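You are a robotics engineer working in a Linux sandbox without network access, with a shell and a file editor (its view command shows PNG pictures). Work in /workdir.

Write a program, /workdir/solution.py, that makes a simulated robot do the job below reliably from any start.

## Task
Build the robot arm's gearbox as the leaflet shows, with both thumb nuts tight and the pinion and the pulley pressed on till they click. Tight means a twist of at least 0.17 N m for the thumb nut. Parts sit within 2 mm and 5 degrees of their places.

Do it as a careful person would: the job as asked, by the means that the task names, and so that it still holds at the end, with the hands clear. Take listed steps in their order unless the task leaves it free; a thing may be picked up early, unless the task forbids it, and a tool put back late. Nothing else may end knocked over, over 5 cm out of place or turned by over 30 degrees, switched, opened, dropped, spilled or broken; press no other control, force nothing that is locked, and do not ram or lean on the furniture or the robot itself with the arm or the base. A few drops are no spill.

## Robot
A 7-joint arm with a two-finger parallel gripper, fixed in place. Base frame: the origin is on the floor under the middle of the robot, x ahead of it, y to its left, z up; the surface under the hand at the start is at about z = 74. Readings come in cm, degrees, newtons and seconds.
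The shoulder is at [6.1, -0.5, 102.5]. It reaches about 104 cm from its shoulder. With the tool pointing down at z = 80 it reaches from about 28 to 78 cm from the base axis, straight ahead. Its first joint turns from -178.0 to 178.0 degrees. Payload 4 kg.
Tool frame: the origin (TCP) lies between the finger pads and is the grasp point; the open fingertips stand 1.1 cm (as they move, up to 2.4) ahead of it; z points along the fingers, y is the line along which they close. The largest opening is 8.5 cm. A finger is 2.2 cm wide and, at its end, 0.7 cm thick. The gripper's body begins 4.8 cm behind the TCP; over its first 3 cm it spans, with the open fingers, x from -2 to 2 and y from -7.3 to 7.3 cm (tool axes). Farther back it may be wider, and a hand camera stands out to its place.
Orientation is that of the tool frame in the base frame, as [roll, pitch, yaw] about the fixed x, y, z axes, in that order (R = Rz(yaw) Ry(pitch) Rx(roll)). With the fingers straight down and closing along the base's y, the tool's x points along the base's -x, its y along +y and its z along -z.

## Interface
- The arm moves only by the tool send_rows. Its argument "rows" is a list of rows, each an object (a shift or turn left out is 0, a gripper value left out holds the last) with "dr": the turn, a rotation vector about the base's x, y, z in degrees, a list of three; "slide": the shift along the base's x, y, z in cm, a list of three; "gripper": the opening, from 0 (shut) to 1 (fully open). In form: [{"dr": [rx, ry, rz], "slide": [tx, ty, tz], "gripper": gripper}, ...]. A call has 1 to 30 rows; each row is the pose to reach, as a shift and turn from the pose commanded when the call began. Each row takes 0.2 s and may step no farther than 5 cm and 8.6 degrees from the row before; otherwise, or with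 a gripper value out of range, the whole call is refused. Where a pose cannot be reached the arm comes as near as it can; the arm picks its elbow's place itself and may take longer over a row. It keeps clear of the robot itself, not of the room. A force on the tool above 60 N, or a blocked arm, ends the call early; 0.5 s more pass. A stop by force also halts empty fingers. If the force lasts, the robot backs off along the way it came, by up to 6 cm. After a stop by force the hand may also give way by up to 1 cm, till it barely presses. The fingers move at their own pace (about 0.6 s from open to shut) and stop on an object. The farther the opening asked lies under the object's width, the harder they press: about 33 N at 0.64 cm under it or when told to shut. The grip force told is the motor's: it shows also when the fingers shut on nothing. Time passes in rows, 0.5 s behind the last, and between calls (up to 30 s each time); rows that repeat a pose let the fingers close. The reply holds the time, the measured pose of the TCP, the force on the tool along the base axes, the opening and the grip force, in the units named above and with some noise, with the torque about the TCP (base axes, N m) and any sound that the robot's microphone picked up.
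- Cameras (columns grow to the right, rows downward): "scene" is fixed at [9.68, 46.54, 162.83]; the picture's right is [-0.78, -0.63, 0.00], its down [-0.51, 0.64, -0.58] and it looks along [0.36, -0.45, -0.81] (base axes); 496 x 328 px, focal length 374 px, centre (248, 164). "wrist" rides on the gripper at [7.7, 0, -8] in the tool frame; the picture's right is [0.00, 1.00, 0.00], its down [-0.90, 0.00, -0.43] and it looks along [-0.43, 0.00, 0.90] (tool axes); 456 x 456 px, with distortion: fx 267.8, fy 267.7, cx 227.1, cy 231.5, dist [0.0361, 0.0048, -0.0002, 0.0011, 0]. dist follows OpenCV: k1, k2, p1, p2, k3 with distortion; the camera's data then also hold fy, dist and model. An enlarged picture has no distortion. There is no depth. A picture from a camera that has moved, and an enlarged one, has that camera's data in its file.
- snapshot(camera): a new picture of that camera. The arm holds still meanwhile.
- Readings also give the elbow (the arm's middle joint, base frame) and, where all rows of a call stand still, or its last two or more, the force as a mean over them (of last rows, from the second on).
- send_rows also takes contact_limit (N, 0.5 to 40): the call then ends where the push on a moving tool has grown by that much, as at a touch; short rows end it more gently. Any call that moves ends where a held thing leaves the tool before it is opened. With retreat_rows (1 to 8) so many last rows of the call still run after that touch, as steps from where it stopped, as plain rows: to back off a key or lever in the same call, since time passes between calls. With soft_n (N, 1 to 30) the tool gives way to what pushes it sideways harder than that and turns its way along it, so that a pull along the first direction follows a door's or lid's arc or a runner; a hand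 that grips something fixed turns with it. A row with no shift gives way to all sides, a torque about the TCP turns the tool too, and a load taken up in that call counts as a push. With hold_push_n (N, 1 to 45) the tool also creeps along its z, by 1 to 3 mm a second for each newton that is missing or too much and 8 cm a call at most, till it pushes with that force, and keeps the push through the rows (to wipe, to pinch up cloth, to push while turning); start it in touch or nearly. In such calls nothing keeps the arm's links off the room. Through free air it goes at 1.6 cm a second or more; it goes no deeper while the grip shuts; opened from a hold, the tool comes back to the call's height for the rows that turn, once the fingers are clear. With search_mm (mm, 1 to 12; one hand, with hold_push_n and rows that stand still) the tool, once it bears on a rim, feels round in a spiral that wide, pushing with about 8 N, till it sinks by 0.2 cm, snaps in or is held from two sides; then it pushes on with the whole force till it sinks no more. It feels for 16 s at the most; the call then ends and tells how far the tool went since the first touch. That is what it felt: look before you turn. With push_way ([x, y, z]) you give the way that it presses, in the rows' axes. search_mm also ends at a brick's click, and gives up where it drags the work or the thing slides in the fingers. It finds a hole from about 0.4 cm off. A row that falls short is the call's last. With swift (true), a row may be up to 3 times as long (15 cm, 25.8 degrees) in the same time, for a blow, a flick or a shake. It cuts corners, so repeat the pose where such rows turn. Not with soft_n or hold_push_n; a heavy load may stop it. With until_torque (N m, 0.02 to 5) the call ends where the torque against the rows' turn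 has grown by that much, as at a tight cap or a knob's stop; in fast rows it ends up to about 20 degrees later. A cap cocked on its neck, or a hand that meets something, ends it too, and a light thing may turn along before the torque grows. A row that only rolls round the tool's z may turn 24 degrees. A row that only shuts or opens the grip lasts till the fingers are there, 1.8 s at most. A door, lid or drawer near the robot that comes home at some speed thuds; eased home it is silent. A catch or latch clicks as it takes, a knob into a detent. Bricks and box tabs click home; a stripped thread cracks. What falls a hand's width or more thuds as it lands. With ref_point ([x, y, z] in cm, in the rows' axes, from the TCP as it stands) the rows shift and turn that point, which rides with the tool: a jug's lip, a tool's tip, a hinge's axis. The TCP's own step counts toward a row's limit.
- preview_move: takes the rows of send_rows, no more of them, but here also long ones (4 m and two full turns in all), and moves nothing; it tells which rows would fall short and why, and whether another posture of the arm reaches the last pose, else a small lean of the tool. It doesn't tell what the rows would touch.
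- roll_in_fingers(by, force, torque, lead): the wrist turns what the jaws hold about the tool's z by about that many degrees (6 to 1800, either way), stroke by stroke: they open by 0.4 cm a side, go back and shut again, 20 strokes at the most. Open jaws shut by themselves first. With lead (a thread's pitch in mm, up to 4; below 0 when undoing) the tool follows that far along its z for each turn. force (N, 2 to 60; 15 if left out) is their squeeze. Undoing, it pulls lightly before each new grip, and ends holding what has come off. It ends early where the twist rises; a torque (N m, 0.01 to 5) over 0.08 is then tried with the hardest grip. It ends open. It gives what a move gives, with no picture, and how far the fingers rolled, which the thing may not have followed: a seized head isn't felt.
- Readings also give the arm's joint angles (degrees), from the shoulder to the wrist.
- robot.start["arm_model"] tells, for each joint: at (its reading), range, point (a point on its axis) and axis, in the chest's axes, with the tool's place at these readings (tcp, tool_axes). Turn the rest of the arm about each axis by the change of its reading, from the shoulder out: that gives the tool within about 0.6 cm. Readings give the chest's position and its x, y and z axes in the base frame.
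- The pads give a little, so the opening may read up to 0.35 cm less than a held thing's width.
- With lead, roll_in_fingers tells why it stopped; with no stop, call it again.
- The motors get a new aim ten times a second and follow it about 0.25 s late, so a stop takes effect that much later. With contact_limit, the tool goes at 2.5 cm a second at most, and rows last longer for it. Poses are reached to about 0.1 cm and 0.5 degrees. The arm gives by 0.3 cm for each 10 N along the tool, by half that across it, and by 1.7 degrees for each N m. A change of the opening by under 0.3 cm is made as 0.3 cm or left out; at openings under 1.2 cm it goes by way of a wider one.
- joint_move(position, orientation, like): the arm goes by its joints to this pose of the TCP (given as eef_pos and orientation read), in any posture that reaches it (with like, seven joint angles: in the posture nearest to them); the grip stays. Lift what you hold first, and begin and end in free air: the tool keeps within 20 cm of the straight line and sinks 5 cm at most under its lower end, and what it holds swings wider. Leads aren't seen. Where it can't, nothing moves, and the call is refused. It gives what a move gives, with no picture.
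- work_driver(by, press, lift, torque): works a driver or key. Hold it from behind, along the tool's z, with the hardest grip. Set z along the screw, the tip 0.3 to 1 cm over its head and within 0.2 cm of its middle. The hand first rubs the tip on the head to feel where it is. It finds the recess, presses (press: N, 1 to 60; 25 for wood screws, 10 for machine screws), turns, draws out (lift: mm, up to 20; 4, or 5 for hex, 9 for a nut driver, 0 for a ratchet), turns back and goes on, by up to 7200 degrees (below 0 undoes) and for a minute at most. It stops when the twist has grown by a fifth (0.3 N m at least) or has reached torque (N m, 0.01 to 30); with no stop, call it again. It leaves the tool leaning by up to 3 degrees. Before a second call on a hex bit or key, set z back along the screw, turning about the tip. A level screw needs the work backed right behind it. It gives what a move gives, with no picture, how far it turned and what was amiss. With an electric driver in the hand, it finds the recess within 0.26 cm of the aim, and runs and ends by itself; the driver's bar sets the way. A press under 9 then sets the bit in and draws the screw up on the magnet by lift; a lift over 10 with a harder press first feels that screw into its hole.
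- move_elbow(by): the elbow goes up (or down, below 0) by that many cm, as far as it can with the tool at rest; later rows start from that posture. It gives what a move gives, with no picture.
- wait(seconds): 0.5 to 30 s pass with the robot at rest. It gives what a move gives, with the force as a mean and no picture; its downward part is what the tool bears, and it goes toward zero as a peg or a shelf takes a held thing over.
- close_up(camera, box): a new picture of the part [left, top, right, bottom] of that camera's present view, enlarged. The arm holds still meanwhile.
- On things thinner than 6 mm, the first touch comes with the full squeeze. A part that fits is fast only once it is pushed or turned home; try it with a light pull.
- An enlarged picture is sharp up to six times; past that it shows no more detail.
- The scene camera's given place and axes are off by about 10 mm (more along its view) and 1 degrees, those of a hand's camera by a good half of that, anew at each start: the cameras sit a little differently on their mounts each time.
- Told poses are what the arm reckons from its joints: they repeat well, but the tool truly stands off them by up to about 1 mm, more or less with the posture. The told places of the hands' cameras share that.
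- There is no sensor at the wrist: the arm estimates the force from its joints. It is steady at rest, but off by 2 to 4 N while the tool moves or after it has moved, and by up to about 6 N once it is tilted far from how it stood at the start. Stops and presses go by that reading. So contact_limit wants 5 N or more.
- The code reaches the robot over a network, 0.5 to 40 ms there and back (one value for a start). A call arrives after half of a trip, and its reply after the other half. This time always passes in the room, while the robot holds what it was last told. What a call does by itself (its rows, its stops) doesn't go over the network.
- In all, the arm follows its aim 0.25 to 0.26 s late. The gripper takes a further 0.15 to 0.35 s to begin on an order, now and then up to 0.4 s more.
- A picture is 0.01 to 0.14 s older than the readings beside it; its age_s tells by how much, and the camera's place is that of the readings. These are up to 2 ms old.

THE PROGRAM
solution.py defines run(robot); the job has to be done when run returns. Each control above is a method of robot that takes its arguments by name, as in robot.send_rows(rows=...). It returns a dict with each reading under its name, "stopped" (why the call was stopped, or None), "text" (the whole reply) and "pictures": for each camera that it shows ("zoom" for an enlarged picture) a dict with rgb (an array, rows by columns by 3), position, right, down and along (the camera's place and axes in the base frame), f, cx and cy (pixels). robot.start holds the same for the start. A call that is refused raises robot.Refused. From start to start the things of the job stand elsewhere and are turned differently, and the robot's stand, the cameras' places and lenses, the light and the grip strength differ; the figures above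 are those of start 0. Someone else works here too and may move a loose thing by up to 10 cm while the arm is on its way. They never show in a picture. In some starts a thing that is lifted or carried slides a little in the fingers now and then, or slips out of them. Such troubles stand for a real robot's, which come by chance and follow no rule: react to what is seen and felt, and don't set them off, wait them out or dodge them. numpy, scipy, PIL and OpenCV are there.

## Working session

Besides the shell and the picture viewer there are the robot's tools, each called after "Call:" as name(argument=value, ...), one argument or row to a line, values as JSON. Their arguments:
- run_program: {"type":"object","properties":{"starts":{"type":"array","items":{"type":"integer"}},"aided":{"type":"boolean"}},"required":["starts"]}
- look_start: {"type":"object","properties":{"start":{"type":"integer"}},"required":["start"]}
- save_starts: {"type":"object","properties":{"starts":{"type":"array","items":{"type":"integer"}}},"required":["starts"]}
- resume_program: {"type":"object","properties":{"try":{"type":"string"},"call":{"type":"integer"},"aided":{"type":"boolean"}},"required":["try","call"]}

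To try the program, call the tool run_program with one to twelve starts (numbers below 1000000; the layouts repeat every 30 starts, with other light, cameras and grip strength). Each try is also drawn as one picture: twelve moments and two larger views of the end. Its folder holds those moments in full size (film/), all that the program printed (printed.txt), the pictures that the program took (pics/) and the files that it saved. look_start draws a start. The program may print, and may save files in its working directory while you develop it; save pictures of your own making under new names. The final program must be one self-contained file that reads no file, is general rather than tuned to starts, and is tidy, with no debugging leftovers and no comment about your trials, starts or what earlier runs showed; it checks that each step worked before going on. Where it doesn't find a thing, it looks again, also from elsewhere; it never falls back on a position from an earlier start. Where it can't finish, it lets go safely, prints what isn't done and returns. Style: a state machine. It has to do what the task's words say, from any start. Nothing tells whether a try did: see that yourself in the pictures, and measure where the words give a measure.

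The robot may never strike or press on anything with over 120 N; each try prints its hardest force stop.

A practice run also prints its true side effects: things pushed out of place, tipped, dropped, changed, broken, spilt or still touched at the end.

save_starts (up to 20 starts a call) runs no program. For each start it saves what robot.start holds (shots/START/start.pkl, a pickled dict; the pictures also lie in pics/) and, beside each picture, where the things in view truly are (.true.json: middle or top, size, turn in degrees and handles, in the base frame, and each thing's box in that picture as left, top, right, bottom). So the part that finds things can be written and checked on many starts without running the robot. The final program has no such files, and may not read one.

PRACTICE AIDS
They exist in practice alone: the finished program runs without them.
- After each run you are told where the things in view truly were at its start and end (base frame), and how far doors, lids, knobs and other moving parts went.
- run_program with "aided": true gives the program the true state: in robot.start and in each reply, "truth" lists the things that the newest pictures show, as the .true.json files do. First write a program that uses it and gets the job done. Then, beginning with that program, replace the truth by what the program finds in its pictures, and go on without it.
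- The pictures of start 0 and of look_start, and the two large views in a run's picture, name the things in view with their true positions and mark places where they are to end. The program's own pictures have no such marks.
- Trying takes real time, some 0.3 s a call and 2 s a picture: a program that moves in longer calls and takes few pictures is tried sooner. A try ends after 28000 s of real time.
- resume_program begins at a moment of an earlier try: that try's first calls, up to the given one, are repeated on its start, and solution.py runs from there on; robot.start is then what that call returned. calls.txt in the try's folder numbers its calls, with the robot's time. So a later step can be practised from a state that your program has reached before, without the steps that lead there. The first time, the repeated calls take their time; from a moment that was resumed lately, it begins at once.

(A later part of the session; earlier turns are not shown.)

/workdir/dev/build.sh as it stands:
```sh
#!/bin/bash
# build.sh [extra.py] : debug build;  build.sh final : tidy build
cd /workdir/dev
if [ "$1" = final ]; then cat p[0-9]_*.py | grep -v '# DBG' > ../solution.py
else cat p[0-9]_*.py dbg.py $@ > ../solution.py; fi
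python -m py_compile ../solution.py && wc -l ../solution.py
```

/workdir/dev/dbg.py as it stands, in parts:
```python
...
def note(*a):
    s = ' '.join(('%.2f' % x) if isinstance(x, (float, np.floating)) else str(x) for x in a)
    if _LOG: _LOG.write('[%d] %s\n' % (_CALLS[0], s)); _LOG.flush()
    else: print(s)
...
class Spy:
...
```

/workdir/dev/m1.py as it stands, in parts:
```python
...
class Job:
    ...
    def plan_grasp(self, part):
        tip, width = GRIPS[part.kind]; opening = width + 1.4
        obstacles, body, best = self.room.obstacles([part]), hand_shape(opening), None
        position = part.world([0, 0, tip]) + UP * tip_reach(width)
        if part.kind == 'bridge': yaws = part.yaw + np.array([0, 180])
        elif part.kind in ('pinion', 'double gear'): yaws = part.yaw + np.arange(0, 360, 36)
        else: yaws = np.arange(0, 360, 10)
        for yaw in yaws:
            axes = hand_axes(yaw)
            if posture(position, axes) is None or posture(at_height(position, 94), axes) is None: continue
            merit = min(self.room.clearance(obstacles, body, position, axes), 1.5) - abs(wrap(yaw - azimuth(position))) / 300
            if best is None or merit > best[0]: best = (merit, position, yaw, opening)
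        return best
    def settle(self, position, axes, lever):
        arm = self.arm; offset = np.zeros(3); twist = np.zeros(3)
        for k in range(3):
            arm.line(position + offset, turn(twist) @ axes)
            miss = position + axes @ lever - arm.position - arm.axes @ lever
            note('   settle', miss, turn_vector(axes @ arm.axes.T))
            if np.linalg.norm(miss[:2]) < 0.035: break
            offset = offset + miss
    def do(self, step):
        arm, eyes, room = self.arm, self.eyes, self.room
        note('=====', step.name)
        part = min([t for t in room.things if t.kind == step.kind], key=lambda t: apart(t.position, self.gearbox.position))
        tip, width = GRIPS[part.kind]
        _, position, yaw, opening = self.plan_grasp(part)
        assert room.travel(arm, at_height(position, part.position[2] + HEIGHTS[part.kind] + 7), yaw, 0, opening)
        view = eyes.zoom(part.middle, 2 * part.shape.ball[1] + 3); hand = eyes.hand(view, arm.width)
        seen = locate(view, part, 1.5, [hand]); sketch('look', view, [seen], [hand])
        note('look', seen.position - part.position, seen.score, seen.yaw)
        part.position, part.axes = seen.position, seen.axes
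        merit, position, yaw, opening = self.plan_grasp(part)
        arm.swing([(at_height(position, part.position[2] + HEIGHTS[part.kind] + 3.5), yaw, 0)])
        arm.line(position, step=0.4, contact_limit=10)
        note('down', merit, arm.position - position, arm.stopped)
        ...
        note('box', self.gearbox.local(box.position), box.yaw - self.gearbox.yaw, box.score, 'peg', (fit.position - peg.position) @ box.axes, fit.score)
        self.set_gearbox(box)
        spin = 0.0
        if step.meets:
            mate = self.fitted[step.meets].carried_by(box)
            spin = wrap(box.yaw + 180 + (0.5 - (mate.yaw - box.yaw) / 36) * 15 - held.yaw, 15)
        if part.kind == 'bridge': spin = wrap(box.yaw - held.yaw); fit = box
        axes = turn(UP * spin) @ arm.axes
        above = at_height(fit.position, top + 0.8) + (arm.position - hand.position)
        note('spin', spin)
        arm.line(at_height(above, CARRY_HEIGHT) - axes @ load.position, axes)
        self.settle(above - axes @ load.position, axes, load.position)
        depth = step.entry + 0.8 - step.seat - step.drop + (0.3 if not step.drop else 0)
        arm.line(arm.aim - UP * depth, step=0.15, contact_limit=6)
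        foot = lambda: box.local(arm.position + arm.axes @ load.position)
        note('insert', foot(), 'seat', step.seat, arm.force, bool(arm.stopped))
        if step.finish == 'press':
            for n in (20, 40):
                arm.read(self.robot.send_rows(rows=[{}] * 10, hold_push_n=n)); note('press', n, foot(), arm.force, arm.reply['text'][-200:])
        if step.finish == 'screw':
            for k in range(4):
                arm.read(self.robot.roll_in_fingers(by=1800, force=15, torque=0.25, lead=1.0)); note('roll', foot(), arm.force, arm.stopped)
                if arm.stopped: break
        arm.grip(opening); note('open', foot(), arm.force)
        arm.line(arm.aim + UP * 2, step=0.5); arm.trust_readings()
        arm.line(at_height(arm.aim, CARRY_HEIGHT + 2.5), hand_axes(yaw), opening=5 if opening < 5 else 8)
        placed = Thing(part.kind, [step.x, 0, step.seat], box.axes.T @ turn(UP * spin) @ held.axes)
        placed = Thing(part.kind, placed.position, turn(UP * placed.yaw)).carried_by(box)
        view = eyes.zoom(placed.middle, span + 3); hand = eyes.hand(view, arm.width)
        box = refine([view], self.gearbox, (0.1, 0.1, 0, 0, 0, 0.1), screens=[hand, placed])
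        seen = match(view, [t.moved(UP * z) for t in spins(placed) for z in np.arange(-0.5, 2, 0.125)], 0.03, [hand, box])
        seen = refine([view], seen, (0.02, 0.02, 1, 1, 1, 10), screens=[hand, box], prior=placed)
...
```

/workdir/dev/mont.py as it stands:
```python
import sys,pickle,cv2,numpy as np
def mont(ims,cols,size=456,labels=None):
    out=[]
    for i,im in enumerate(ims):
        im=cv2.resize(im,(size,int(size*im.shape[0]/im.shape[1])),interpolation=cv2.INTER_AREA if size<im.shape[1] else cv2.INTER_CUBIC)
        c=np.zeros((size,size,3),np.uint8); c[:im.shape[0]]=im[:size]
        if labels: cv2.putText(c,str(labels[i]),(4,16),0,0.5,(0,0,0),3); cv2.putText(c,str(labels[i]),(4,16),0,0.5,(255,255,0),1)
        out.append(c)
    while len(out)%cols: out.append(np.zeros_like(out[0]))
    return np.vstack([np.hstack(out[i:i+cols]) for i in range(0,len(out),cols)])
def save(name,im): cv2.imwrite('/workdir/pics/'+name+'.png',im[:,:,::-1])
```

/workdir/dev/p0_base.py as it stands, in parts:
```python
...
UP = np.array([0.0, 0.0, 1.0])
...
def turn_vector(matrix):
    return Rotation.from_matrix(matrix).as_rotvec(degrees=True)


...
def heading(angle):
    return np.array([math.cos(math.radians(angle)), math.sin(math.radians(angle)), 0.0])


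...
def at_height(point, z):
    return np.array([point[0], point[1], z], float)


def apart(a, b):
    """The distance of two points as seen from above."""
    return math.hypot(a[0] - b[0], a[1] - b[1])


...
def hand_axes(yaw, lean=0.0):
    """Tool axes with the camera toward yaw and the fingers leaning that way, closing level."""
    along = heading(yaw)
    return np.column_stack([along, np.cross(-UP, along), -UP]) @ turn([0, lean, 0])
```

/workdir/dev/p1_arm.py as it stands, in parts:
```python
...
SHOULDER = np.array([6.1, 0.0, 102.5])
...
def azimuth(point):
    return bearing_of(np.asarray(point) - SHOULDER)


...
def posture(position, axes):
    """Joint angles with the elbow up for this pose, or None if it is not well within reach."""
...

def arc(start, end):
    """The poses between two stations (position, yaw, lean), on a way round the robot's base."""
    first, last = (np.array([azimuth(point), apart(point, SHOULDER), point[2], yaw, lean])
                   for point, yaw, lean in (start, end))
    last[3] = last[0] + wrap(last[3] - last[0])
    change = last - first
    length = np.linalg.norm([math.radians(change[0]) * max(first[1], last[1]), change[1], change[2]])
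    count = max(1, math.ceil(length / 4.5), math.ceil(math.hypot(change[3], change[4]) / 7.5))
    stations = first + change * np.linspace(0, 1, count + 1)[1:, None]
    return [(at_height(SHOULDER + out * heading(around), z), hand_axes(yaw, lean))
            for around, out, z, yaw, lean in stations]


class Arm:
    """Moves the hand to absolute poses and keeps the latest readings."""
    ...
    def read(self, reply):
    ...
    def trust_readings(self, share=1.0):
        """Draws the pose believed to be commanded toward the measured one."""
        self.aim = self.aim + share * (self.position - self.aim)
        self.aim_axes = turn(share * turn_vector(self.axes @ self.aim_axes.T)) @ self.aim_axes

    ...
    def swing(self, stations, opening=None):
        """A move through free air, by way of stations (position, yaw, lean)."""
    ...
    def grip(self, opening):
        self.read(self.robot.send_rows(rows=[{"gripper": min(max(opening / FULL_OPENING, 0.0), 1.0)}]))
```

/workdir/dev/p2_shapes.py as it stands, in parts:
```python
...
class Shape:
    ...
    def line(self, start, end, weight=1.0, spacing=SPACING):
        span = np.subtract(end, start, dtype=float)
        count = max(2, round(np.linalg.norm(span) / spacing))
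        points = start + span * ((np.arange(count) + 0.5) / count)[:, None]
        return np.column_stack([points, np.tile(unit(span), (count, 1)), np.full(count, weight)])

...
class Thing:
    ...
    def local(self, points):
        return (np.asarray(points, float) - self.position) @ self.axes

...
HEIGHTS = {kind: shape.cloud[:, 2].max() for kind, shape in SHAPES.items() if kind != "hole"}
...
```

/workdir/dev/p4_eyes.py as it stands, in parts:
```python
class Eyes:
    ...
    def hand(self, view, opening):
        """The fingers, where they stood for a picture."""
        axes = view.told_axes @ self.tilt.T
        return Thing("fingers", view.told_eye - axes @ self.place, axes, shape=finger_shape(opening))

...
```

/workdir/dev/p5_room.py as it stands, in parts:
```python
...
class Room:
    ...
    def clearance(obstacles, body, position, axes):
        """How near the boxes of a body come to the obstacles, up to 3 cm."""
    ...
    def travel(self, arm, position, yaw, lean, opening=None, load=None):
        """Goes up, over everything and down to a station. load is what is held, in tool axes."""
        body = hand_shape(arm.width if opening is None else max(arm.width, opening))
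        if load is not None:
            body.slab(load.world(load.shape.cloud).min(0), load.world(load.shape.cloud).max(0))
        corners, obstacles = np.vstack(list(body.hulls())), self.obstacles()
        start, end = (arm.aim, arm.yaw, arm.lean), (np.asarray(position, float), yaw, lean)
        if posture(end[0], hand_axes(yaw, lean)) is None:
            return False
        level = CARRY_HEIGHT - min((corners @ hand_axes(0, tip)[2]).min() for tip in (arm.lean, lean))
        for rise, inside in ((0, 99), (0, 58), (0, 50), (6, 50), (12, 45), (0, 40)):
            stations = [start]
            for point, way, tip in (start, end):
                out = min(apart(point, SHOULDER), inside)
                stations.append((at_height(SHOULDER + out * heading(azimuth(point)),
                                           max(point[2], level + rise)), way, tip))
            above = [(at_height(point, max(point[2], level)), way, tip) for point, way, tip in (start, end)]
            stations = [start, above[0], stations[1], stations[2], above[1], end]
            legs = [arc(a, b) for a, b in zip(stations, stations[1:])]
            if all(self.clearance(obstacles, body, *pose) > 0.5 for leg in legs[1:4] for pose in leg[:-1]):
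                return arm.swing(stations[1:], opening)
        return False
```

Call:
run_program(
  starts=[0],
  aided=true,
)

```text
start 0: the program ran to its end; ended at 35 s after 25 calls; force stops 0; side effects: none; picture: runs/009_start0/film.png
truly, at the start (base frame, cm): gearbox frame middle [52.5, 3.0, 80.0], turned -90.0 degrees; steel axle middle [58.2, -18.2, 77.3], turned -86.0 degrees; steel axle middle [58.5, -22.6, 77.3], turned -86.0 degrees; steel axle middle [58.8, -27.0, 77.3], turned -86.0 degrees; double gear middle [41.6, 31.2, 75.1], turned -6.0 degrees; double gear middle [47.5, 20.3, 75.1], turned -110.0 degrees; output gear middle [51.6, 34.3, 76.0], turned 19.0 degrees; short spacer middle [67.8, -25.0, 74.6], turned -79.0 degrees; short spacer middle [47.9, -19.4, 74.6], turned 36.0 degrees; long spacer middle [40.4, -4.3, 75.2], turned 29.0 degrees; pillar middle [71.6, -16.4, 75.8], turned 15.0 degrees; pillar middle [52.8, -15.6, 75.8], turned 137.0 degrees; gearbox bridge middle [68.3, -0.6, 74.5], turned -84.0 degrees; ball bearing middle [50.9, 42.2, 74.5], turned 138.0 degrees; motor pinion middle [69.8, 29.9, 74.7], turned 38.0 degrees; thumb nut middle [56.2, 22.4, 74.7], turned -113.0 degrees
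truly, at the end (base frame, cm): gearbox frame middle [52.5, 3.0, 80.0], turned -90.0 degrees; steel axle middle [58.2, -18.2, 77.3], turned -86.0 degrees; steel axle middle [58.8, -27.0, 77.3], turned -86.0 degrees; double gear middle [41.6, 31.2, 75.1], turned -6.0 degrees; double gear middle [47.5, 20.3, 75.1], turned -110.0 degrees; output gear middle [51.6, 34.3, 76.0], turned 19.0 degrees; long spacer middle [40.4, -4.3, 75.2], turned 29.0 degrees; pillar middle [52.8, -15.6, 75.8], turned 137.0 degrees; gearbox bridge middle [68.3, -0.6, 74.5], turned -84.0 degrees; ball bearing middle [50.9, 42.2, 74.5], turned 138.0 degrees; motor pinion middle [69.8, 29.9, 74.7], turned 38.0 degrees; thumb nut middle [56.2, 22.4, 74.7], turned -113.0 degrees; thumb nut middle [58.0, -33.1, 74.7], turned -45.0 degrees; belt pulley middle [71.5, 21.7, 74.7], turned 120.0 degrees; motor shaft middle [52.5, 8.6, 80.9], turned to 0.0 degrees (shut 0.0, open 360.0); axle rack middle [58.5, -22.6, 74.9], turned -86.0 degrees
truly, parts that move: motor shaft turns from 0 (shut) to 360 (open) degrees: 0 at the start, 0 to 0 on the way, 0 at the end
crash
```

```bash
cd /workdir/runs/009_start0; cut -c1-400 log.txt; tail -12 replies.txt | cut -c1-420
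```

```text
[7] [('frame', array([52.5,  3. , 74. ])), ('axle', array([ 58.2, -18.2,  74.4])), ('axle', array([ 58.5, -22.6,  74.4])), ('axle', array([ 58.8, -27. ,  74.4])), ('double gear', array([41.6, 31.2, 74. ])), ('double gear', array([47.5, 20.3, 74. ])), ('output gear', array([51.6, 34.3, 74. ])), ('short spacer', array([ 67.8, -25. ,  74. ])), ('short spacer', array([ 47.9, -19.4,  74. ])), ('long sp
[25] mount [ 0.51 -0.1   0.2  -0.23 -0.22  0.32] [52.66  3.08 74.04] -90.01 [0.02 0.02 0.01 0.01 0.02 0.01 0.02 0.01 0.01]
[25] frame [52.66  3.08 74.04] -90.01 true [52.5  3.  74. ] -90.00
[25] ===== pinion
[25] Traceback (most recent call last):
  File "solution.py", line 1105, in run
    for step in STEPS[:5]: job.do(step)
                           ~~~~~~^^^^^^
  File "solution.py", line 1023, in do
    _, position, yaw, opening = self.plan_grasp(part)
    ^^^^^^^^^^^^^^^^^^^^^^^^^
TypeError: cannot unpack non-iterable NoneType object

[20] send_rows {'rows': (7, {'slide': [0.23, 1.01, -0.0], 'dr': [7.3, 32.59, -29.15], 'gripper': 1.0})}
    clock: 29.4 | eef_pos: [50.75, 2.73, 93.19] | orientation: [180.0, 18.1, -27.8] | force: [-0.6, 0.1, 0.6] | moment: [-0.2, -0.09, 0.04] | width: 8.51 | finger_force: 0.0 | joint angles: [-2.2, 36.5, -0.3, 79.4, -7.7, 80.6, -23.5] | joints allow a turn about the tool's z of: [200.0, -260.0]
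[21] close_up {'camera': 'wrist', 'box': [133.60281389720785, 36.93553533612469, 320.99386753011527, 224.32658896903212]}
    2.44 times; it has an f, cx and cy of its own
[22] send_rows {'rows': (6, {'slide': [0.7, 0.76, -3.0], 'dr': [-12.39, -13.38, -29.74], 'gripper': 1.0})}
    clock: 31.8 | eef_pos: [51.47, 3.5, 90.24] | orientation: [180.0, 0.1, -57.9] | force: [-0.1, 1.0, 1.9] | moment: [-0.25, 0.02, -0.03] | width: 8.51 | finger_force: 0.0 | joint angles: [10.9, 28.4, 9.8, 97.4, -5.8, 54.7, -56.8] | joints allow a turn about the tool's z of: [170.0, -290.0]
[23] close_up {'camera': 'wrist', 'box': [134.78335293511526, 99.98463665924955, 320.59361705731783, 285.7949007814521]}
    2.47 times; it has an f, cx and cy of its own
[24] send_rows {'rows': (11, {'slide': [1.73, -0.96, 3.99], 'dr': [-0.03, 0.0, -74.96], 'gripper': 1.0})}
    clock: 35.3 | eef_pos: [53.17, 2.47, 94.21] | orientation: [-179.9, 0.2, -132.9] | force: [0.9, 1.1, 0.8] | moment: [-0.38, 0.07, -0.14] | width: 8.51 | finger_force: 0.0 | joint angles: [22.2, 28.9, 29.6, 91.3, -15.5, 63.7, -121.7] | joints allow a turn about the tool's z of: [90.0, -360.0]
[25] close_up {'camera': 'wrist', 'box': [151.48166430533712, 113.7682321085381, 304.48680560832827, 266.7733734115293]}
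    2.99 times; it has an f, cx and cy of its own
```

```bash
cd /workdir/dev; 
python - <<'EOF'
s=open('p1_arm.py').read()
s=s.replace('''def arc(start, end):''','''def within_reach(point, yaw, lean, limit=99.0):
    """The station at this point, drawn toward the robot as far as its reach or the limit asks."""
    for out in np.arange(min(apart(point, SHOULDER), limit), 20.0, -0.5):
        place = at_height(SHOULDER + out * heading(azimuth(point)), point[2])
        if posture(place, hand_axes(yaw, lean)) is not None:
            return place, yaw, lean
    return np.asarray(point, float), yaw, lean


def arc(start, end):''')
open('p1_arm.py','w').write(s)
s=open('p5_room.py').read()
old=s[s.index('        for rise, inside in'):]
new='''        margin = min(0.5, *(self.clearance(obstacles, body, point, hand_axes(way, tip)) - 0.1
                            for point, way, tip in (start, end)))
        for rise, limit in ((0, 99), (0, 58), (0, 50), (6, 50), (12, 45), (0, 40)):
            over, inside = ([within_reach(at_height(point, max(point[2], height)), way, tip, out)
                             for point, way, tip in (start, end)]
                            for height, out in ((level, 99), (level + rise, limit)))
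            for stations in ([over[0], *inside, over[1], end], [*inside, end]):
                poses = [pose for a, b in zip([start, *stations], stations) for pose in arc(a, b, 1.5)]
                if all(self.clearance(obstacles, body, *pose) > margin for pose in poses):
                    return arm.swing(stations, opening)
        return False

'''
s=s.replace(old,new)
open('p5_room.py','w').write(s)
s=open('p1_arm.py').read()
s=s.replace("def arc(start, end):","def arc(start, end, step=4.5):").replace("math.ceil(length / 4.5), math.ceil(math.hypot(change[3], change[4]) / 7.5))","math.ceil(max(length, 0.6 * math.hypot(change[3], change[4])) / step))")
open('p1_arm.py','w').write(s)
s=open('m1.py').read()
s=s.replace(" or posture(at_height(position, 94), axes) is None"," or posture(position + 5 * UP, axes) is None")
s=s.replace("room.travel(arm, at_height(position, part.position[2] + HEIGHTS[part.kind] + 7), yaw, 0, opening)","room.travel(arm, *within_reach(at_height(position, part.position[2] + HEIGHTS[part.kind] + 7), yaw, 0), opening)")
open('m1.py','w').write(s)
EOF
./build.sh m1.py
```

```text
1114 ../solution.py
```

Call:
run_program(
  starts=[0],
  aided=true,
)

```text
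start 0: the program ran to its end; ended at 174 s after 120 calls; force stops 1, the hardest at 60 N; side effects: none; picture: runs/010_start0/film.png
truly, at the start (base frame, cm): gearbox frame middle [52.5, 3.0, 80.0], turned -90.0 degrees; steel axle middle [58.2, -18.2, 77.3], turned -86.0 degrees; steel axle middle [58.5, -22.6, 77.3], turned -86.0 degrees; steel axle middle [58.8, -27.0, 77.3], turned -86.0 degrees; double gear middle [41.6, 31.2, 75.1], turned -6.0 degrees; double gear middle [47.5, 20.3, 75.1], turned -110.0 degrees; output gear middle [51.6, 34.3, 76.0], turned 19.0 degrees; short spacer middle [67.8, -25.0, 74.6], turned -79.0 degrees; short spacer middle [47.9, -19.4, 74.6], turned 36.0 degrees; long spacer middle [40.4, -4.3, 75.2], turned 29.0 degrees; pillar middle [71.6, -16.4, 75.8], turned 15.0 degrees; pillar middle [52.8, -15.6, 75.8], turned 137.0 degrees; gearbox bridge middle [68.3, -0.6, 74.5], turned -84.0 degrees; ball bearing middle [50.9, 42.2, 74.5], turned 138.0 degrees; motor pinion middle [69.8, 29.9, 74.7], turned 38.0 degrees; thumb nut middle [56.2, 22.4, 74.7], turned -113.0 degrees
truly, at the end (base frame, cm): gearbox frame middle [52.5, 3.0, 80.0], turned -90.0 degrees; steel axle middle [52.5, 5.2, 81.9], turned 54.0 degrees; steel axle middle [52.5, 1.8, 81.9], turned 54.0 degrees; steel axle middle [52.5, -1.6, 81.9], turned -146.0 degrees; double gear middle [41.6, 31.2, 75.1], turned -6.0 degrees; double gear middle [52.5, 5.2, 81.4], turned -51.0 degrees; output gear middle [51.6, 34.3, 76.0], turned 19.0 degrees; short spacer middle [47.9, -19.4, 74.6], turned 36.0 degrees; long spacer middle [40.4, -4.3, 75.2], turned 29.0 degrees; pillar middle [71.6, -16.4, 75.8], turned 15.0 degrees;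 pillar middle [52.8, -15.6, 75.8], turned 137.0 degrees; gearbox bridge middle [68.3, -0.6, 74.5], turned -84.0 degrees; ball bearing middle [50.9, 42.2, 74.5], turned 138.0 degrees; motor pinion middle [52.8, 8.8, 82.0], turned 98.0 degrees; thumb nut middle [56.2, 22.4, 74.7], turned -113.0 degrees; thumb nut middle [58.0, -33.1, 74.7], turned -45.0 degrees
```

```bash
cd /workdir/runs/010_start0; tail -n +3 log.txt | cut -c1-330
```

```text
[25] frame [52.66  3.08 74.03] -89.96 true [52.5  3.  74. ] -90.00
[25] ===== pinion
[28] look [ 0.09  0.07 -0.  ] 0.41 37.36
[30] down 1.46 [-0.04  0.01 -0.  ] None
[31] width 2.29 [-0.1  0.1  1.6]
[32] grip [-0.14 -0.01  2.67] 0.03 0.45 free [-0.18  0.    2.73] [-0.71  0.89 -0.59]
[35] held [-0.14  0.01  2.67] 0.34 0.45 free [-0.12  0.02  2.65] [-0.45  0.37 -0.35] 2.29
[36] box [-0.01  0.01  0.  ] -0.01 0.71 peg [-0. -0. -0.] 0.74
[36] spin 0.00
[38]    settle [-0.   -0.04  0.08] [0.1 0.  0. ]
[39]    settle [-0.01 -0.02 -0.07] [0. 0. 0.]
[40] insert [-5.52 -0.02  7.49] seat 6.30 [-1.3  0.9  1.2] True
[41] press 20 [-5.52 -0.01  7.45] [-6.8 -0.6 20.2] lbow: [31.6, -2.1, 135.8]
joints allow a turn about the tool's z of: [310.0, -150.0]
chest position: [-0.04, -0.0, 102.47]
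chest axes: [[1.0, 0.0, 0.0005], [0.0, 1.0, 0.0001], [-0.0005, -0.0001, 1.0]]
[42] press 40 [-5.63  0.1   6.  ] [0.4 1.1 0.1] 001, 0.0, 1.0]]
stops so far: 1, the hardest at 60 N
stopped in row 6: the force on the tool passed its limit at 60 N (the readings are from after the stop); the commanded pose is now the measured one
[43] open [-5.63  0.09  5.86] [0.  1.3 0.4]
[46] check [0.01 0.01 1.99] 0.63 0.15 14.74
[46] truth [('motor pinion', array([-5.61,  0.15,  7.97]), [80.6, 83.3], 30)]
[46] ===== axle 1
[48] look [0.16 0.04 0.  ] 0.58 -86.32
[50] down 1.40 [-0.02 -0.02 -0.03] None
[51] width 0.81 [-0.4  1.   0.7]
[52] grip [-0.08 -0.    5.12] 0.05 0.37 free [-0.05 -0.    5.08] [ 0.05 -0.21 -0.08]
[55] held [-0.07  0.01  5.12] 0.07 0.58 free [-0.16 -0.    5.3 ] [ 0.43  1.14 -0.06] 0.81
[56] box [ 0.01  0.01 -0.  ] -0.00 0.60 peg [-0.  0. -0.] 0.86
[56] spin 0.00
[58]    settle [-0.05 -0.03  0.02] [0.  0.1 0.1]
[59]    settle [-0.02 -0.01  0.01] [-0.  -0.   0.1]
[60] insert [-2.14 -0.07  5.03] seat 5.00 [-1.3  0.2  2.3] True
[61] open [-2.14 -0.07  5.03] [-1.   0.2  1.7]
[64] check [ 0.03 -0.    0.05] 0.55 0.80 0.09
[64] truth [('steel axle', array([-2.11, -0.14,  7.87]), [79.0, 84.8], 0)]
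[64] ===== axle 2
[66] look [0.16 0.03 0.  ] 0.62 -86.45
[68] down 1.41 [ 0.03 -0.02 -0.07] None
[69] width 0.81 [-0.3  0.8  0.6]
[70] grip [-0.14  0.04  5.19] 0.05 0.47 free [-0.41 -0.    5.47] [0.07 0.33 0.09]
[73] held [-0.13  0.01  5.2 ] 0.70 0.52 free [-0.23 -0.01  5.39] [0.02 1.27 0.13] 0.81
[74] box [0.01 0.03 0.  ] 0.07 0.82 peg [-0.  0. -0.] 0.87
[74] spin 0.00
[76]    settle [-0.05  0.01 -0.03] [0.  0.1 0.1]
[77]    settle [ 0.02 -0.01 -0.02] [-0.   0.1  0. ]
[78] insert [ 1.24 -0.06  5.  ] seat 5.00 [-0.2  0.2  2.3] True
[79] open [ 1.24 -0.06  5.  ] [-0.3  0.2  1.9]
[82] check [0.02 0.   0.03] 0.45 0.79 0.82
[82] truth [('steel axle', array([ 1.28, -0.15,  7.87]), [79.0, 84.8], 0)]
[82] ===== axle 3
[84] look [ 0.15  0.04 -0.01] 0.64 -85.99
[86] down 1.49 [ 0.03  0.02 -0.09] None
[87] width 0.81 [0.5 0.1 1.1]
[88] grip [-0.15  0.03  5.09] 0.02 0.48 free [-0.36  0.01  5.35] [-0.14  0.83  0.16]
[91] held [-0.13  0.01  5.09] 0.49 0.49 free [-0.29 -0.03  5.41] [0.12 2.11 0.15] 0.81
[92] box [ 0.02  0.03 -0.  ] 0.05 0.76 peg [ 0. -0. -0.] 0.86
[92] spin 0.00
[94]    settle [-0.06 -0.    0.02] [-0.   0.  -0.1]
[95]    settle [0.03 0.07 0.05] [ 0.  -0.1 -0.1]
[96]    settle [ 0.01 -0.09 -0.06] [ 0.  -0.1 -0.1]
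[97] insert [ 4.51 -0.11  5.  ] seat 5.00 [1.1 0.5 2.1] True
[98] open [ 4.51 -0.11  4.99] [1.  0.3 1.8]
[101] check [0.   0.   0.05] 0.46 0.67 0.05
[101] truth [('steel axle', array([ 4.68, -0.17,  7.87]), [79.0, 84.8], 0)]
[101] ===== gear 1
[103] look [0.05 0.13 0.01] 0.40 -72.73
[105] down 1.47 [ 0.   -0.01  0.02] None
[106] width 2.29 [-0.1  0.   2. ]
[107] grip [-0.05  0.    3.64] 0.19 0.43 free [-0.03  0.01  3.63] [-0.29  0.26 -0.1 ]
[110] held [-0.05  0.01  3.64] 0.31 0.42 free [-0.04  0.01  3.63] [-0.08  0.07 -0.03] 2.29
[111] box [-0.01  0.    0.  ] -0.03 0.59 peg [ 0.   -0.01 -0.  ] 0.64
[111] spin 3.76
[113]    settle [-0.06  0.01 -0.05] [-0.01  0.1   0.16]
[114]    settle [-0.02  0.03  0.05] [-0.    0.    0.26]
[116] insert [-2.13 -0.11  6.34] seat 6.30 [0.4 1.9 2.2] True
[117] open [-2.13 -0.11  6.33] [0.2 1.7 2.1]
[120] check [-0.01 -0.01  0.13] 0.77 0.39 0.18
[120] truth [('double gear', array([-2.12, -0.13,  7.37]), [80.3, 82.6], 0)]
```

```bash
cd /workdir/runs/010_start0; ls *.jpg | tr '\n' ' '; grep -A1 -E '^\[(39|40|41|42|43)\]' replies.txt | cut -c1-700; cd /workdir/dev; cat > sk.py <<'EOF'
import sys,glob,cv2
from mont import *
run=sys.argv[1]; size=int(sys.argv[2]); ims=[];lab=[]
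for n in sys.argv[3:]:
    f=sorted(glob.glob(f'/workdir/runs/{run}/s{int(n):03d}_*.jpg')) if n[0]!='r' else []
    f=f or [x for x in glob.glob(f'/workdir/runs/{run}/pics/{int(n.lstrip("r"))+1:03d}_*.png') if 'scene' not in x]
    for x in f: ims.append(cv2.imread(x)[:,:,::-1]); lab.append(x.split('/')[-1][:-4])
save('a',mont(ims,min(len(ims),max(1,1500//size)),size,lab))
EOF
python sk.py 010_start0 456 32 35 36 46 r46 55
```

```text
s028_look.jpg s032_grip.jpg s035_held.jpg s036_peg.jpg s046_check.jpg s048_look.jpg s052_grip.jpg s055_held.jpg s056_peg.jpg s064_check.jpg s066_look.jpg s070_grip.jpg s073_held.jpg s074_peg.jpg s082_check.jpg s084_look.jpg s088_grip.jpg s091_held.jpg s092_peg.jpg s101_check.jpg s103_look.jpg s107_grip.jpg s110_held.jpg s111_peg.jpg s120_check.jpg [39] send_rows {'rows': (1, {'slide': [-0.0, -0.04, 0.08], 'dr': [0.0, 0.0, 0.0]})}
    clock: 53.7 | eef_pos: [52.64, 8.81, 85.21] | orientation: [179.9, 0.1, 90.1] | force: [-0.1, 0.7, 1.1] | moment: [-0.23, -0.05, -0.06] | width: 2.29 | finger_force: 33.0 | joint angles: [-3.7, 37.0, -22.2, 96.4, 17.5, 49.9, 64.2] | joints allow a turn about the tool's z of: [310.0, -150.0]
[40] send_rows {'rows': (17, {'slide': [0.0, 0.0, -2.4], 'dr': [0.0, 0.0, 0.0]}), 'contact_limit': 6}
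    clock: 56.3 | eef_pos: [52.63, 8.75, 84.19] | orientation: [179.9, 0.1, 90.1] | force: [-1.3, 0.9, 1.2] | moment: [-0.2, -0.15, 0.14] | width: 2.29 | finger_force: 33.1 | joint angles: [-3.5, 37.9, -21.8, 96.9, 18.0, 48.5, 63.9] | joints allow a turn about the tool's z of: [310.0, -150.0] | stopped in row 10: the force on the tool changed by as much as was asked; the commanded pose now lies on the row's line, as far along as the tool got
[41] send_rows {'rows': (10, {}), 'hold_push_n': 20}
    clock: 58.8 | eef_pos: [52.63, 8.76, 84.15] | orientation: [179.8, 0.2, 90.1] | force: [-6.8, -0.6, 20.2] | mean force: [-6.16, -0.45, 18.3] | moment: [-0.23, 0.06, 0.13] | width: 2.29 | finger_force: 32.8 | joint angles: [-3.3, 38.0, -21.7, 97.0, 18.1, 48.4, 63.8] | joints allow a turn about the tool's z of: [310.0, -150.0]
[42] send_rows {'rows': (10, {}), 'hold_push_n': 40}
    clock: 60.5 | eef_pos: [52.72, 8.86, 82.7] | orientation: [179.2, 0.0, 90.4] | force: [0.4, 1.1, 0.1] | mean force: [-6.59, 0.57, 22.74] | moment: [-0.21, 0.07, -0.1] | width: 2.26 | finger_force: 32.7 | joint angles: [-3.1, 39.1, -21.3, 98.3, 19.0, 45.4, 63.3] | joints allow a turn about the tool's z of: [310.0, -150.0] | stops so far: 1, the hardest at 60 N | stopped in row 6: the force on the tool passed its limit at 60 N (the readings are from after the stop); the commanded pose is now the measured one
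[43] send_rows {'rows': (1, {'gripper': 0.42})}
    clock: 61.6 | eef_pos: [52.71, 8.86, 82.56] | orientation: [179.3, 0.0, 90.4] | force: [0.0, 1.3, 0.4] | mean force: [0.07, 1.5, 0.82] | moment: [-0.22, 0.07, -0.11] | width: 3.59 | finger_force: 0.0 | joint angles: [-3.1, 39.2, -21.2, 98.4, 19.0, 45.3, 63.2] | joints allow a turn about the tool's z of: [310.0, -150.0] | stops so far: 1, the hardest at 60 N
```

View /workdir/pics/a.png

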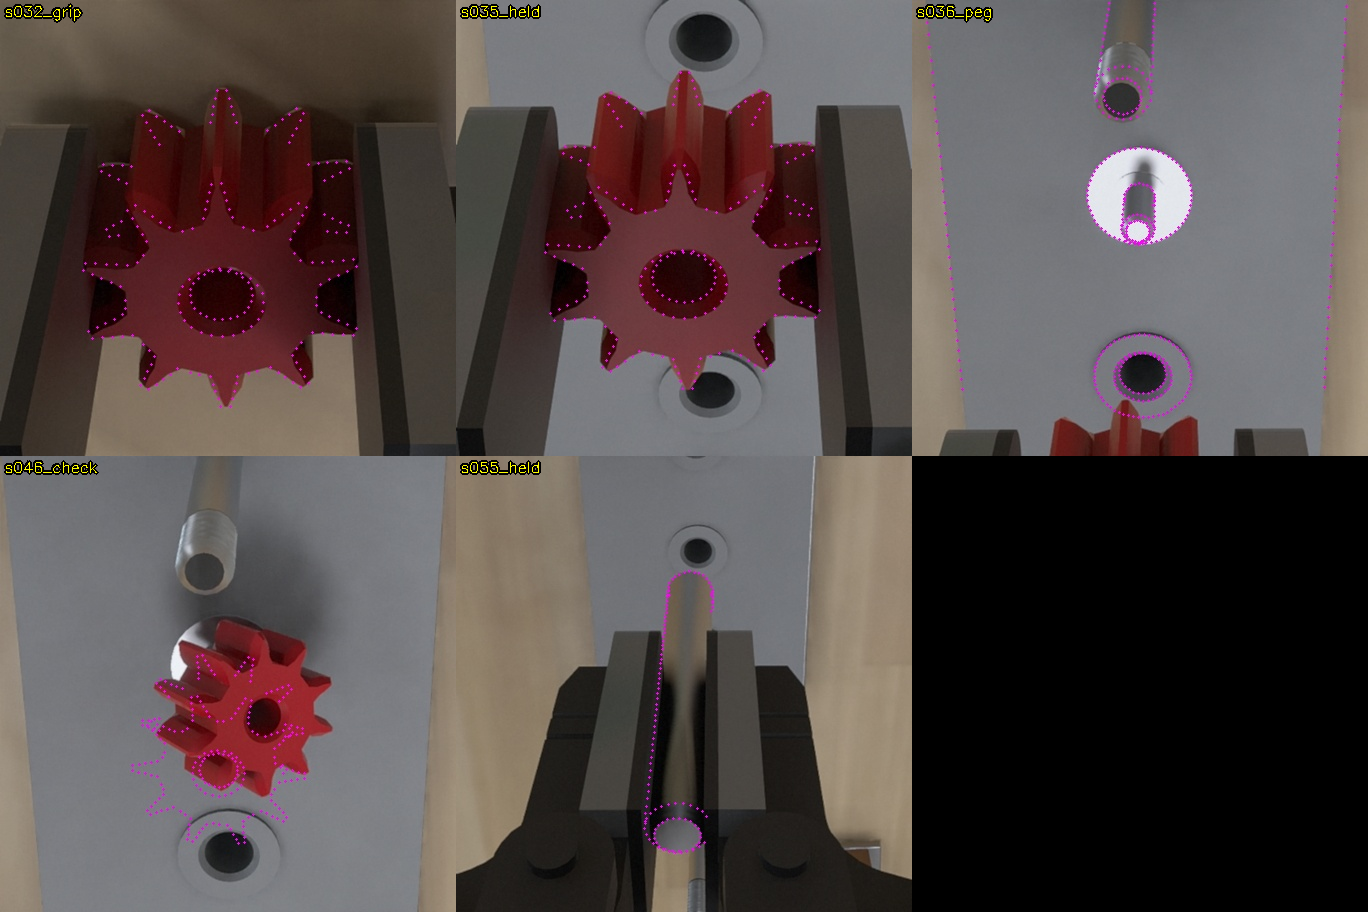

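```bash
cd /workdir/dev; cat > x1.py <<'EOF'
def tell(tag, arm):
    t = arm.reply['text']; extra = [l for l in t.split('\n') if not l.startswith(('clock','eef','orient','force','mean','moment','width','finger_f','joint','elbow','chest'))]
    note(tag, arm.position, 'F', arm.force, 'M', arm.reply['moment'], 'w', arm.width, extra)
def pic(robot, kind):
    robot.close_up(camera='wrist', box=[167, 200, 287, 320])
    note('   ', [(t['name'], t['centre'], t['foot_top_z'], t['tilt'], t['yaw']) for t in robot.truth if kind in t['name']])
def run(robot):
    robot = Spy(robot); arm = Arm(robot); tell('start', arm)
    arm.line(arm.aim - UP * 0.7, step=0.2); tell('near', arm); pic(robot, 'pinion')
    arm.line(arm.aim - UP * 1.5, step=0.05, contact_limit=5); tell('touch', arm); pic(robot, 'pinion')
    arm.read(robot.send_rows(rows=[{}] * 10, hold_push_n=15, search_mm=2)); tell('search', arm); pic(robot, 'pinion')
    arm.read(robot.send_rows(rows=[{}] * 10, hold_push_n=22)); tell('push', arm); pic(robot, 'pinion')
EOF
./build.sh x1.py
```

```text
957 ../solution.py
```

Call:
resume_program(
  try="010_start0",
  call=39,
  aided=true,
)

```text
start 0: the program ran to its end; ended at 64 s after 8 calls; force stops 0; side effects: gb pinion is still touched; picture: runs/011_start0/film.png
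truly, at the start (base frame, cm): gearbox frame middle [52.5, 3.0, 80.0], turned -90.0 degrees; steel axle middle [58.2, -18.2, 77.3], turned -86.0 degrees; steel axle middle [58.5, -22.6, 77.3], turned -86.0 degrees; steel axle middle [58.8, -27.0, 77.3], turned -86.0 degrees; double gear middle [41.6, 31.2, 75.1], turned -6.0 degrees; double gear middle [47.5, 20.3, 75.1], turned -110.0 degrees; output gear middle [51.6, 34.3, 76.0], turned 19.0 degrees; short spacer middle [67.8, -25.0, 74.6], turned -79.0 degrees; short spacer middle [47.9, -19.4, 74.6], turned 36.0 degrees; long spacer middle [40.4, -4.3, 75.2], turned 29.0 degrees; pillar middle [71.6, -16.4, 75.8], turned 15.0 degrees; pillar middle [52.8, -15.6, 75.8], turned 137.0 degrees; gearbox bridge middle [68.3, -0.6, 74.5], turned -84.0 degrees; ball bearing middle [50.9, 42.2, 74.5], turned 138.0 degrees; motor pinion middle [69.8, 29.9, 74.7], turned 38.0 degrees; thumb nut middle [56.2, 22.4, 74.7], turned -113.0 degrees
truly, at the end (base frame, cm): gearbox frame middle [52.5, 3.0, 80.0], turned -90.0 degrees; steel axle middle [58.2, -18.2, 77.3], turned -86.0 degrees; steel axle middle [58.8, -27.0, 77.3], turned -86.0 degrees; double gear middle [41.6, 31.2, 75.1], turned -6.0 degrees; double gear middle [47.5, 20.3, 75.1], turned -110.0 degrees; output gear middle [51.6, 34.3, 76.0], turned 19.0 degrees; long spacer middle [40.4, -4.3, 75.2], turned 29.0 degrees; pillar middle [71.6, -16.4, 75.8], turned 15.0 degrees; pillar middle [52.8, -15.6, 75.8], turned 137.0 degrees; gearbox bridge middle [68.3, -0.6, 74.5], turned -84.0 degrees; ball bearing middle [50.9, 42.2, 74.5], turned 138.0 degrees; motor pinion middle [52.5, 8.6, 81.0], turned 90.0 degrees; thumb nut middle [56.2, 22.4, 74.7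], turned -113.0 degrees; thumb nut middle [58.0, -33.1, 74.7], turned -45.0 degrees; belt pulley middle [71.5, 21.7, 74.7], turned 120.0 degrees; motor shaft middle [52.5, 8.6, 80.9], turned to -0.1 degrees (shut 0.0, open 360.0)
truly, parts that move: motor shaft turns from 0 (shut) to 360 (open) degrees: -0.1 at the start, -0.1 to -0.1 on the way, -0.1 at the end
```

```bash
cd /workdir/runs/011*; cut -c1-600 log.txt; ls pics
```

```text
[0] start [52.63  8.81 85.23] F [-0.1  0.7  1.1] M [-0.23, -0.05, -0.06] w 2.29 []
[1] near [52.64  8.71 84.49] F [0.1 1.2 1.1] M [-0.33, 0.14, 0.01] w 2.29 []
[2]     [('motor pinion', [52.6, 8.6, 82.5], [81.8, 83.2], 0, 91.0)]
[3] touch [52.64  8.73 84.17] F [0.5 2.  1.5] M [-0.39, 0.15, 0.04] w 2.29 ["stopped in row 11: the force on the tool changed by as much as was asked; the commanded pose now lies on the row's line, as far along as the tool got"]
[4]     [('motor pinion', [52.5, 8.6, 82.2], [81.5, 82.9], 0, 91.0)]
[5] search [52.6   8.75 83.  ] F [0.3 1.3 1. ] M [-0.33, -0.03, 0.03] w 2.29 ['the tool went since the first touch: [-0.05, 0.02, -1.17]', 'heard: snap', 'stopped in row 10: it sank and bears again, or is held from two sides; the commanded pose is now the measured one']
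[6]     [('motor pinion', [52.5, 8.6, 81.0], [80.3, 81.7], 0, 91.0)]
[7] push [52.57  8.8  82.74] F [-5.3  0.2 20.8] M [-0.31, 0.06, 0.03] w 2.29 []
[8]     [('motor pinion', [52.5, 8.6, 81.0], [80.3, 81.7], 0, 90.0)]
050_zoom.json
050_zoom.png
052_zoom.json
052_zoom.png
055_zoom.json
055_zoom.png
057_zoom.json
057_zoom.png
```

```bash
cd /workdir/dev; python - <<'EOF'
s=open('m1.py').read()
old=s[s.index('    def settle('):s.index('    def do(')]
new='''    def settle(self, position, axes, lever):
        arm = self.arm; offset = np.zeros(3)
        for k, z in enumerate((1.2, 0.7, 0.3)):
            goal = position + z * UP
            arm.line(goal + offset, axes, step=2.0 if k == 0 else 0.15)
            miss = goal + axes @ lever - arm.position - arm.axes @ lever
            note('   settle', miss, turn_vector(axes @ arm.axes.T))
            offset = offset + 0.8 * miss
'''
s=s.replace(old,new)
s=s.replace("top + 0.8)","top)").replace("depth = step.entry + 0.8 -","depth = step.entry + 0.3 -")
s=s.replace("foot = lambda: box.local(arm.position + arm.axes @ load.position)","foot = lambda: box.local(arm.position + arm.axes @ load.position - bias) - [step.x, 0, step.seat]")
s=s.replace("        note('spin', spin)\n","        bias = arm.position - hand.position; note('spin', spin, bias)\n")
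old=s[s.index("        if step.finish == 'press':"):s.index("        arm.grip(opening); note('open'")]
new='''        if foot()[2] > step.drop + 0.2 and step.finish != 'screw':
            arm.read(self.robot.send_rows(rows=[{}] * 10, hold_push_n=18 if step.finish else 10, search_mm=2)); arm.trust_readings(); tell('search', arm); note(foot())
            if foot()[2] > step.drop + 0.2:
                arm.line(arm.aim - UP * (foot()[2] - step.drop + 0.3), step=0.15, contact_limit=8); note('more', foot(), bool(arm.stopped))
        if step.finish == 'screw':
            for k in range(4):
                arm.read(self.robot.roll_in_fingers(by=1800, force=15, torque=0.25, lead=1.0)); tell('roll', arm); note(foot())
                if arm.stopped: break
            arm.trust_readings()
'''
s=s.replace(old,new)
s=s.replace("STEPS[:5]","STEPS")
x=open('x1.py').read()
open('dbg.py','a').write(x[:x.index('def pic(')])
open('m1.py','w').write(s)
EOF
./build.sh m1.py
```

```text
1119 ../solution.py
```

Call:
run_program(
  starts=[0],
  aided=true,
)

```text
start 0: the program ran to its end; ended at 647 s after 304 calls; force stops 0; side effects: none; picture: runs/012_start0/film.png
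truly, at the start (base frame, cm): gearbox frame middle [52.5, 3.0, 80.0], turned -90.0 degrees; steel axle middle [58.2, -18.2, 77.3], turned -86.0 degrees; steel axle middle [58.5, -22.6, 77.3], turned -86.0 degrees; steel axle middle [58.8, -27.0, 77.3], turned -86.0 degrees; double gear middle [41.6, 31.2, 75.1], turned -6.0 degrees; double gear middle [47.5, 20.3, 75.1], turned -110.0 degrees; output gear middle [51.6, 34.3, 76.0], turned 19.0 degrees; short spacer middle [67.8, -25.0, 74.6], turned -79.0 degrees; short spacer middle [47.9, -19.4, 74.6], turned 36.0 degrees; long spacer middle [40.4, -4.3, 75.2], turned 29.0 degrees; pillar middle [71.6, -16.4, 75.8], turned 15.0 degrees; pillar middle [52.8, -15.6, 75.8], turned 137.0 degrees; gearbox bridge middle [68.3, -0.6, 74.5], turned -84.0 degrees; ball bearing middle [50.9, 42.2, 74.5], turned 138.0 degrees; motor pinion middle [69.8, 29.9, 74.7], turned 38.0 degrees; thumb nut middle [56.2, 22.4, 74.7], turned -113.0 degrees
truly, at the end (base frame, cm): gearbox frame middle [52.5, 3.0, 80.0], turned -90.0 degrees; steel axle middle [52.5, 5.2, 81.9], turned 54.0 degrees; steel axle middle [52.5, 1.8, 81.9], turned 52.0 degrees; double gear middle [36.5, 38.7, 75.1], turned -7.0 degrees; double gear middle [52.5, 5.2, 81.4], turned -60.0 degrees; output gear middle [52.5, -1.6, 84.7], turned -116.0 degrees; pillar middle [52.4, 12.2, 82.0], turned -113.0 degrees; gearbox bridge middle [52.5, 3.0, 84.4], turned -90.0 degrees; ball bearing middle [50.9, 42.2, 74.5], turned 138.0 degrees; thumb nut middle [52.4, 12.2, 85.6], turned -56.0 degrees; thumb nut middle [58.0, -33.1, 74.7], turned -45.0 degrees; belt pulley middle [71.5, 21.7, 74.7], turned 120.0 degrees; gearbox leaflet middle [86.3, -5.9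, 87.3], turned -87.0 degrees; axle rack middle [58.5, -22.6, 74.9], turned -86.0 degrees; worn white wheel middle [52.0, 52.0, 74.5], turned -90.0 degrees
crash
```

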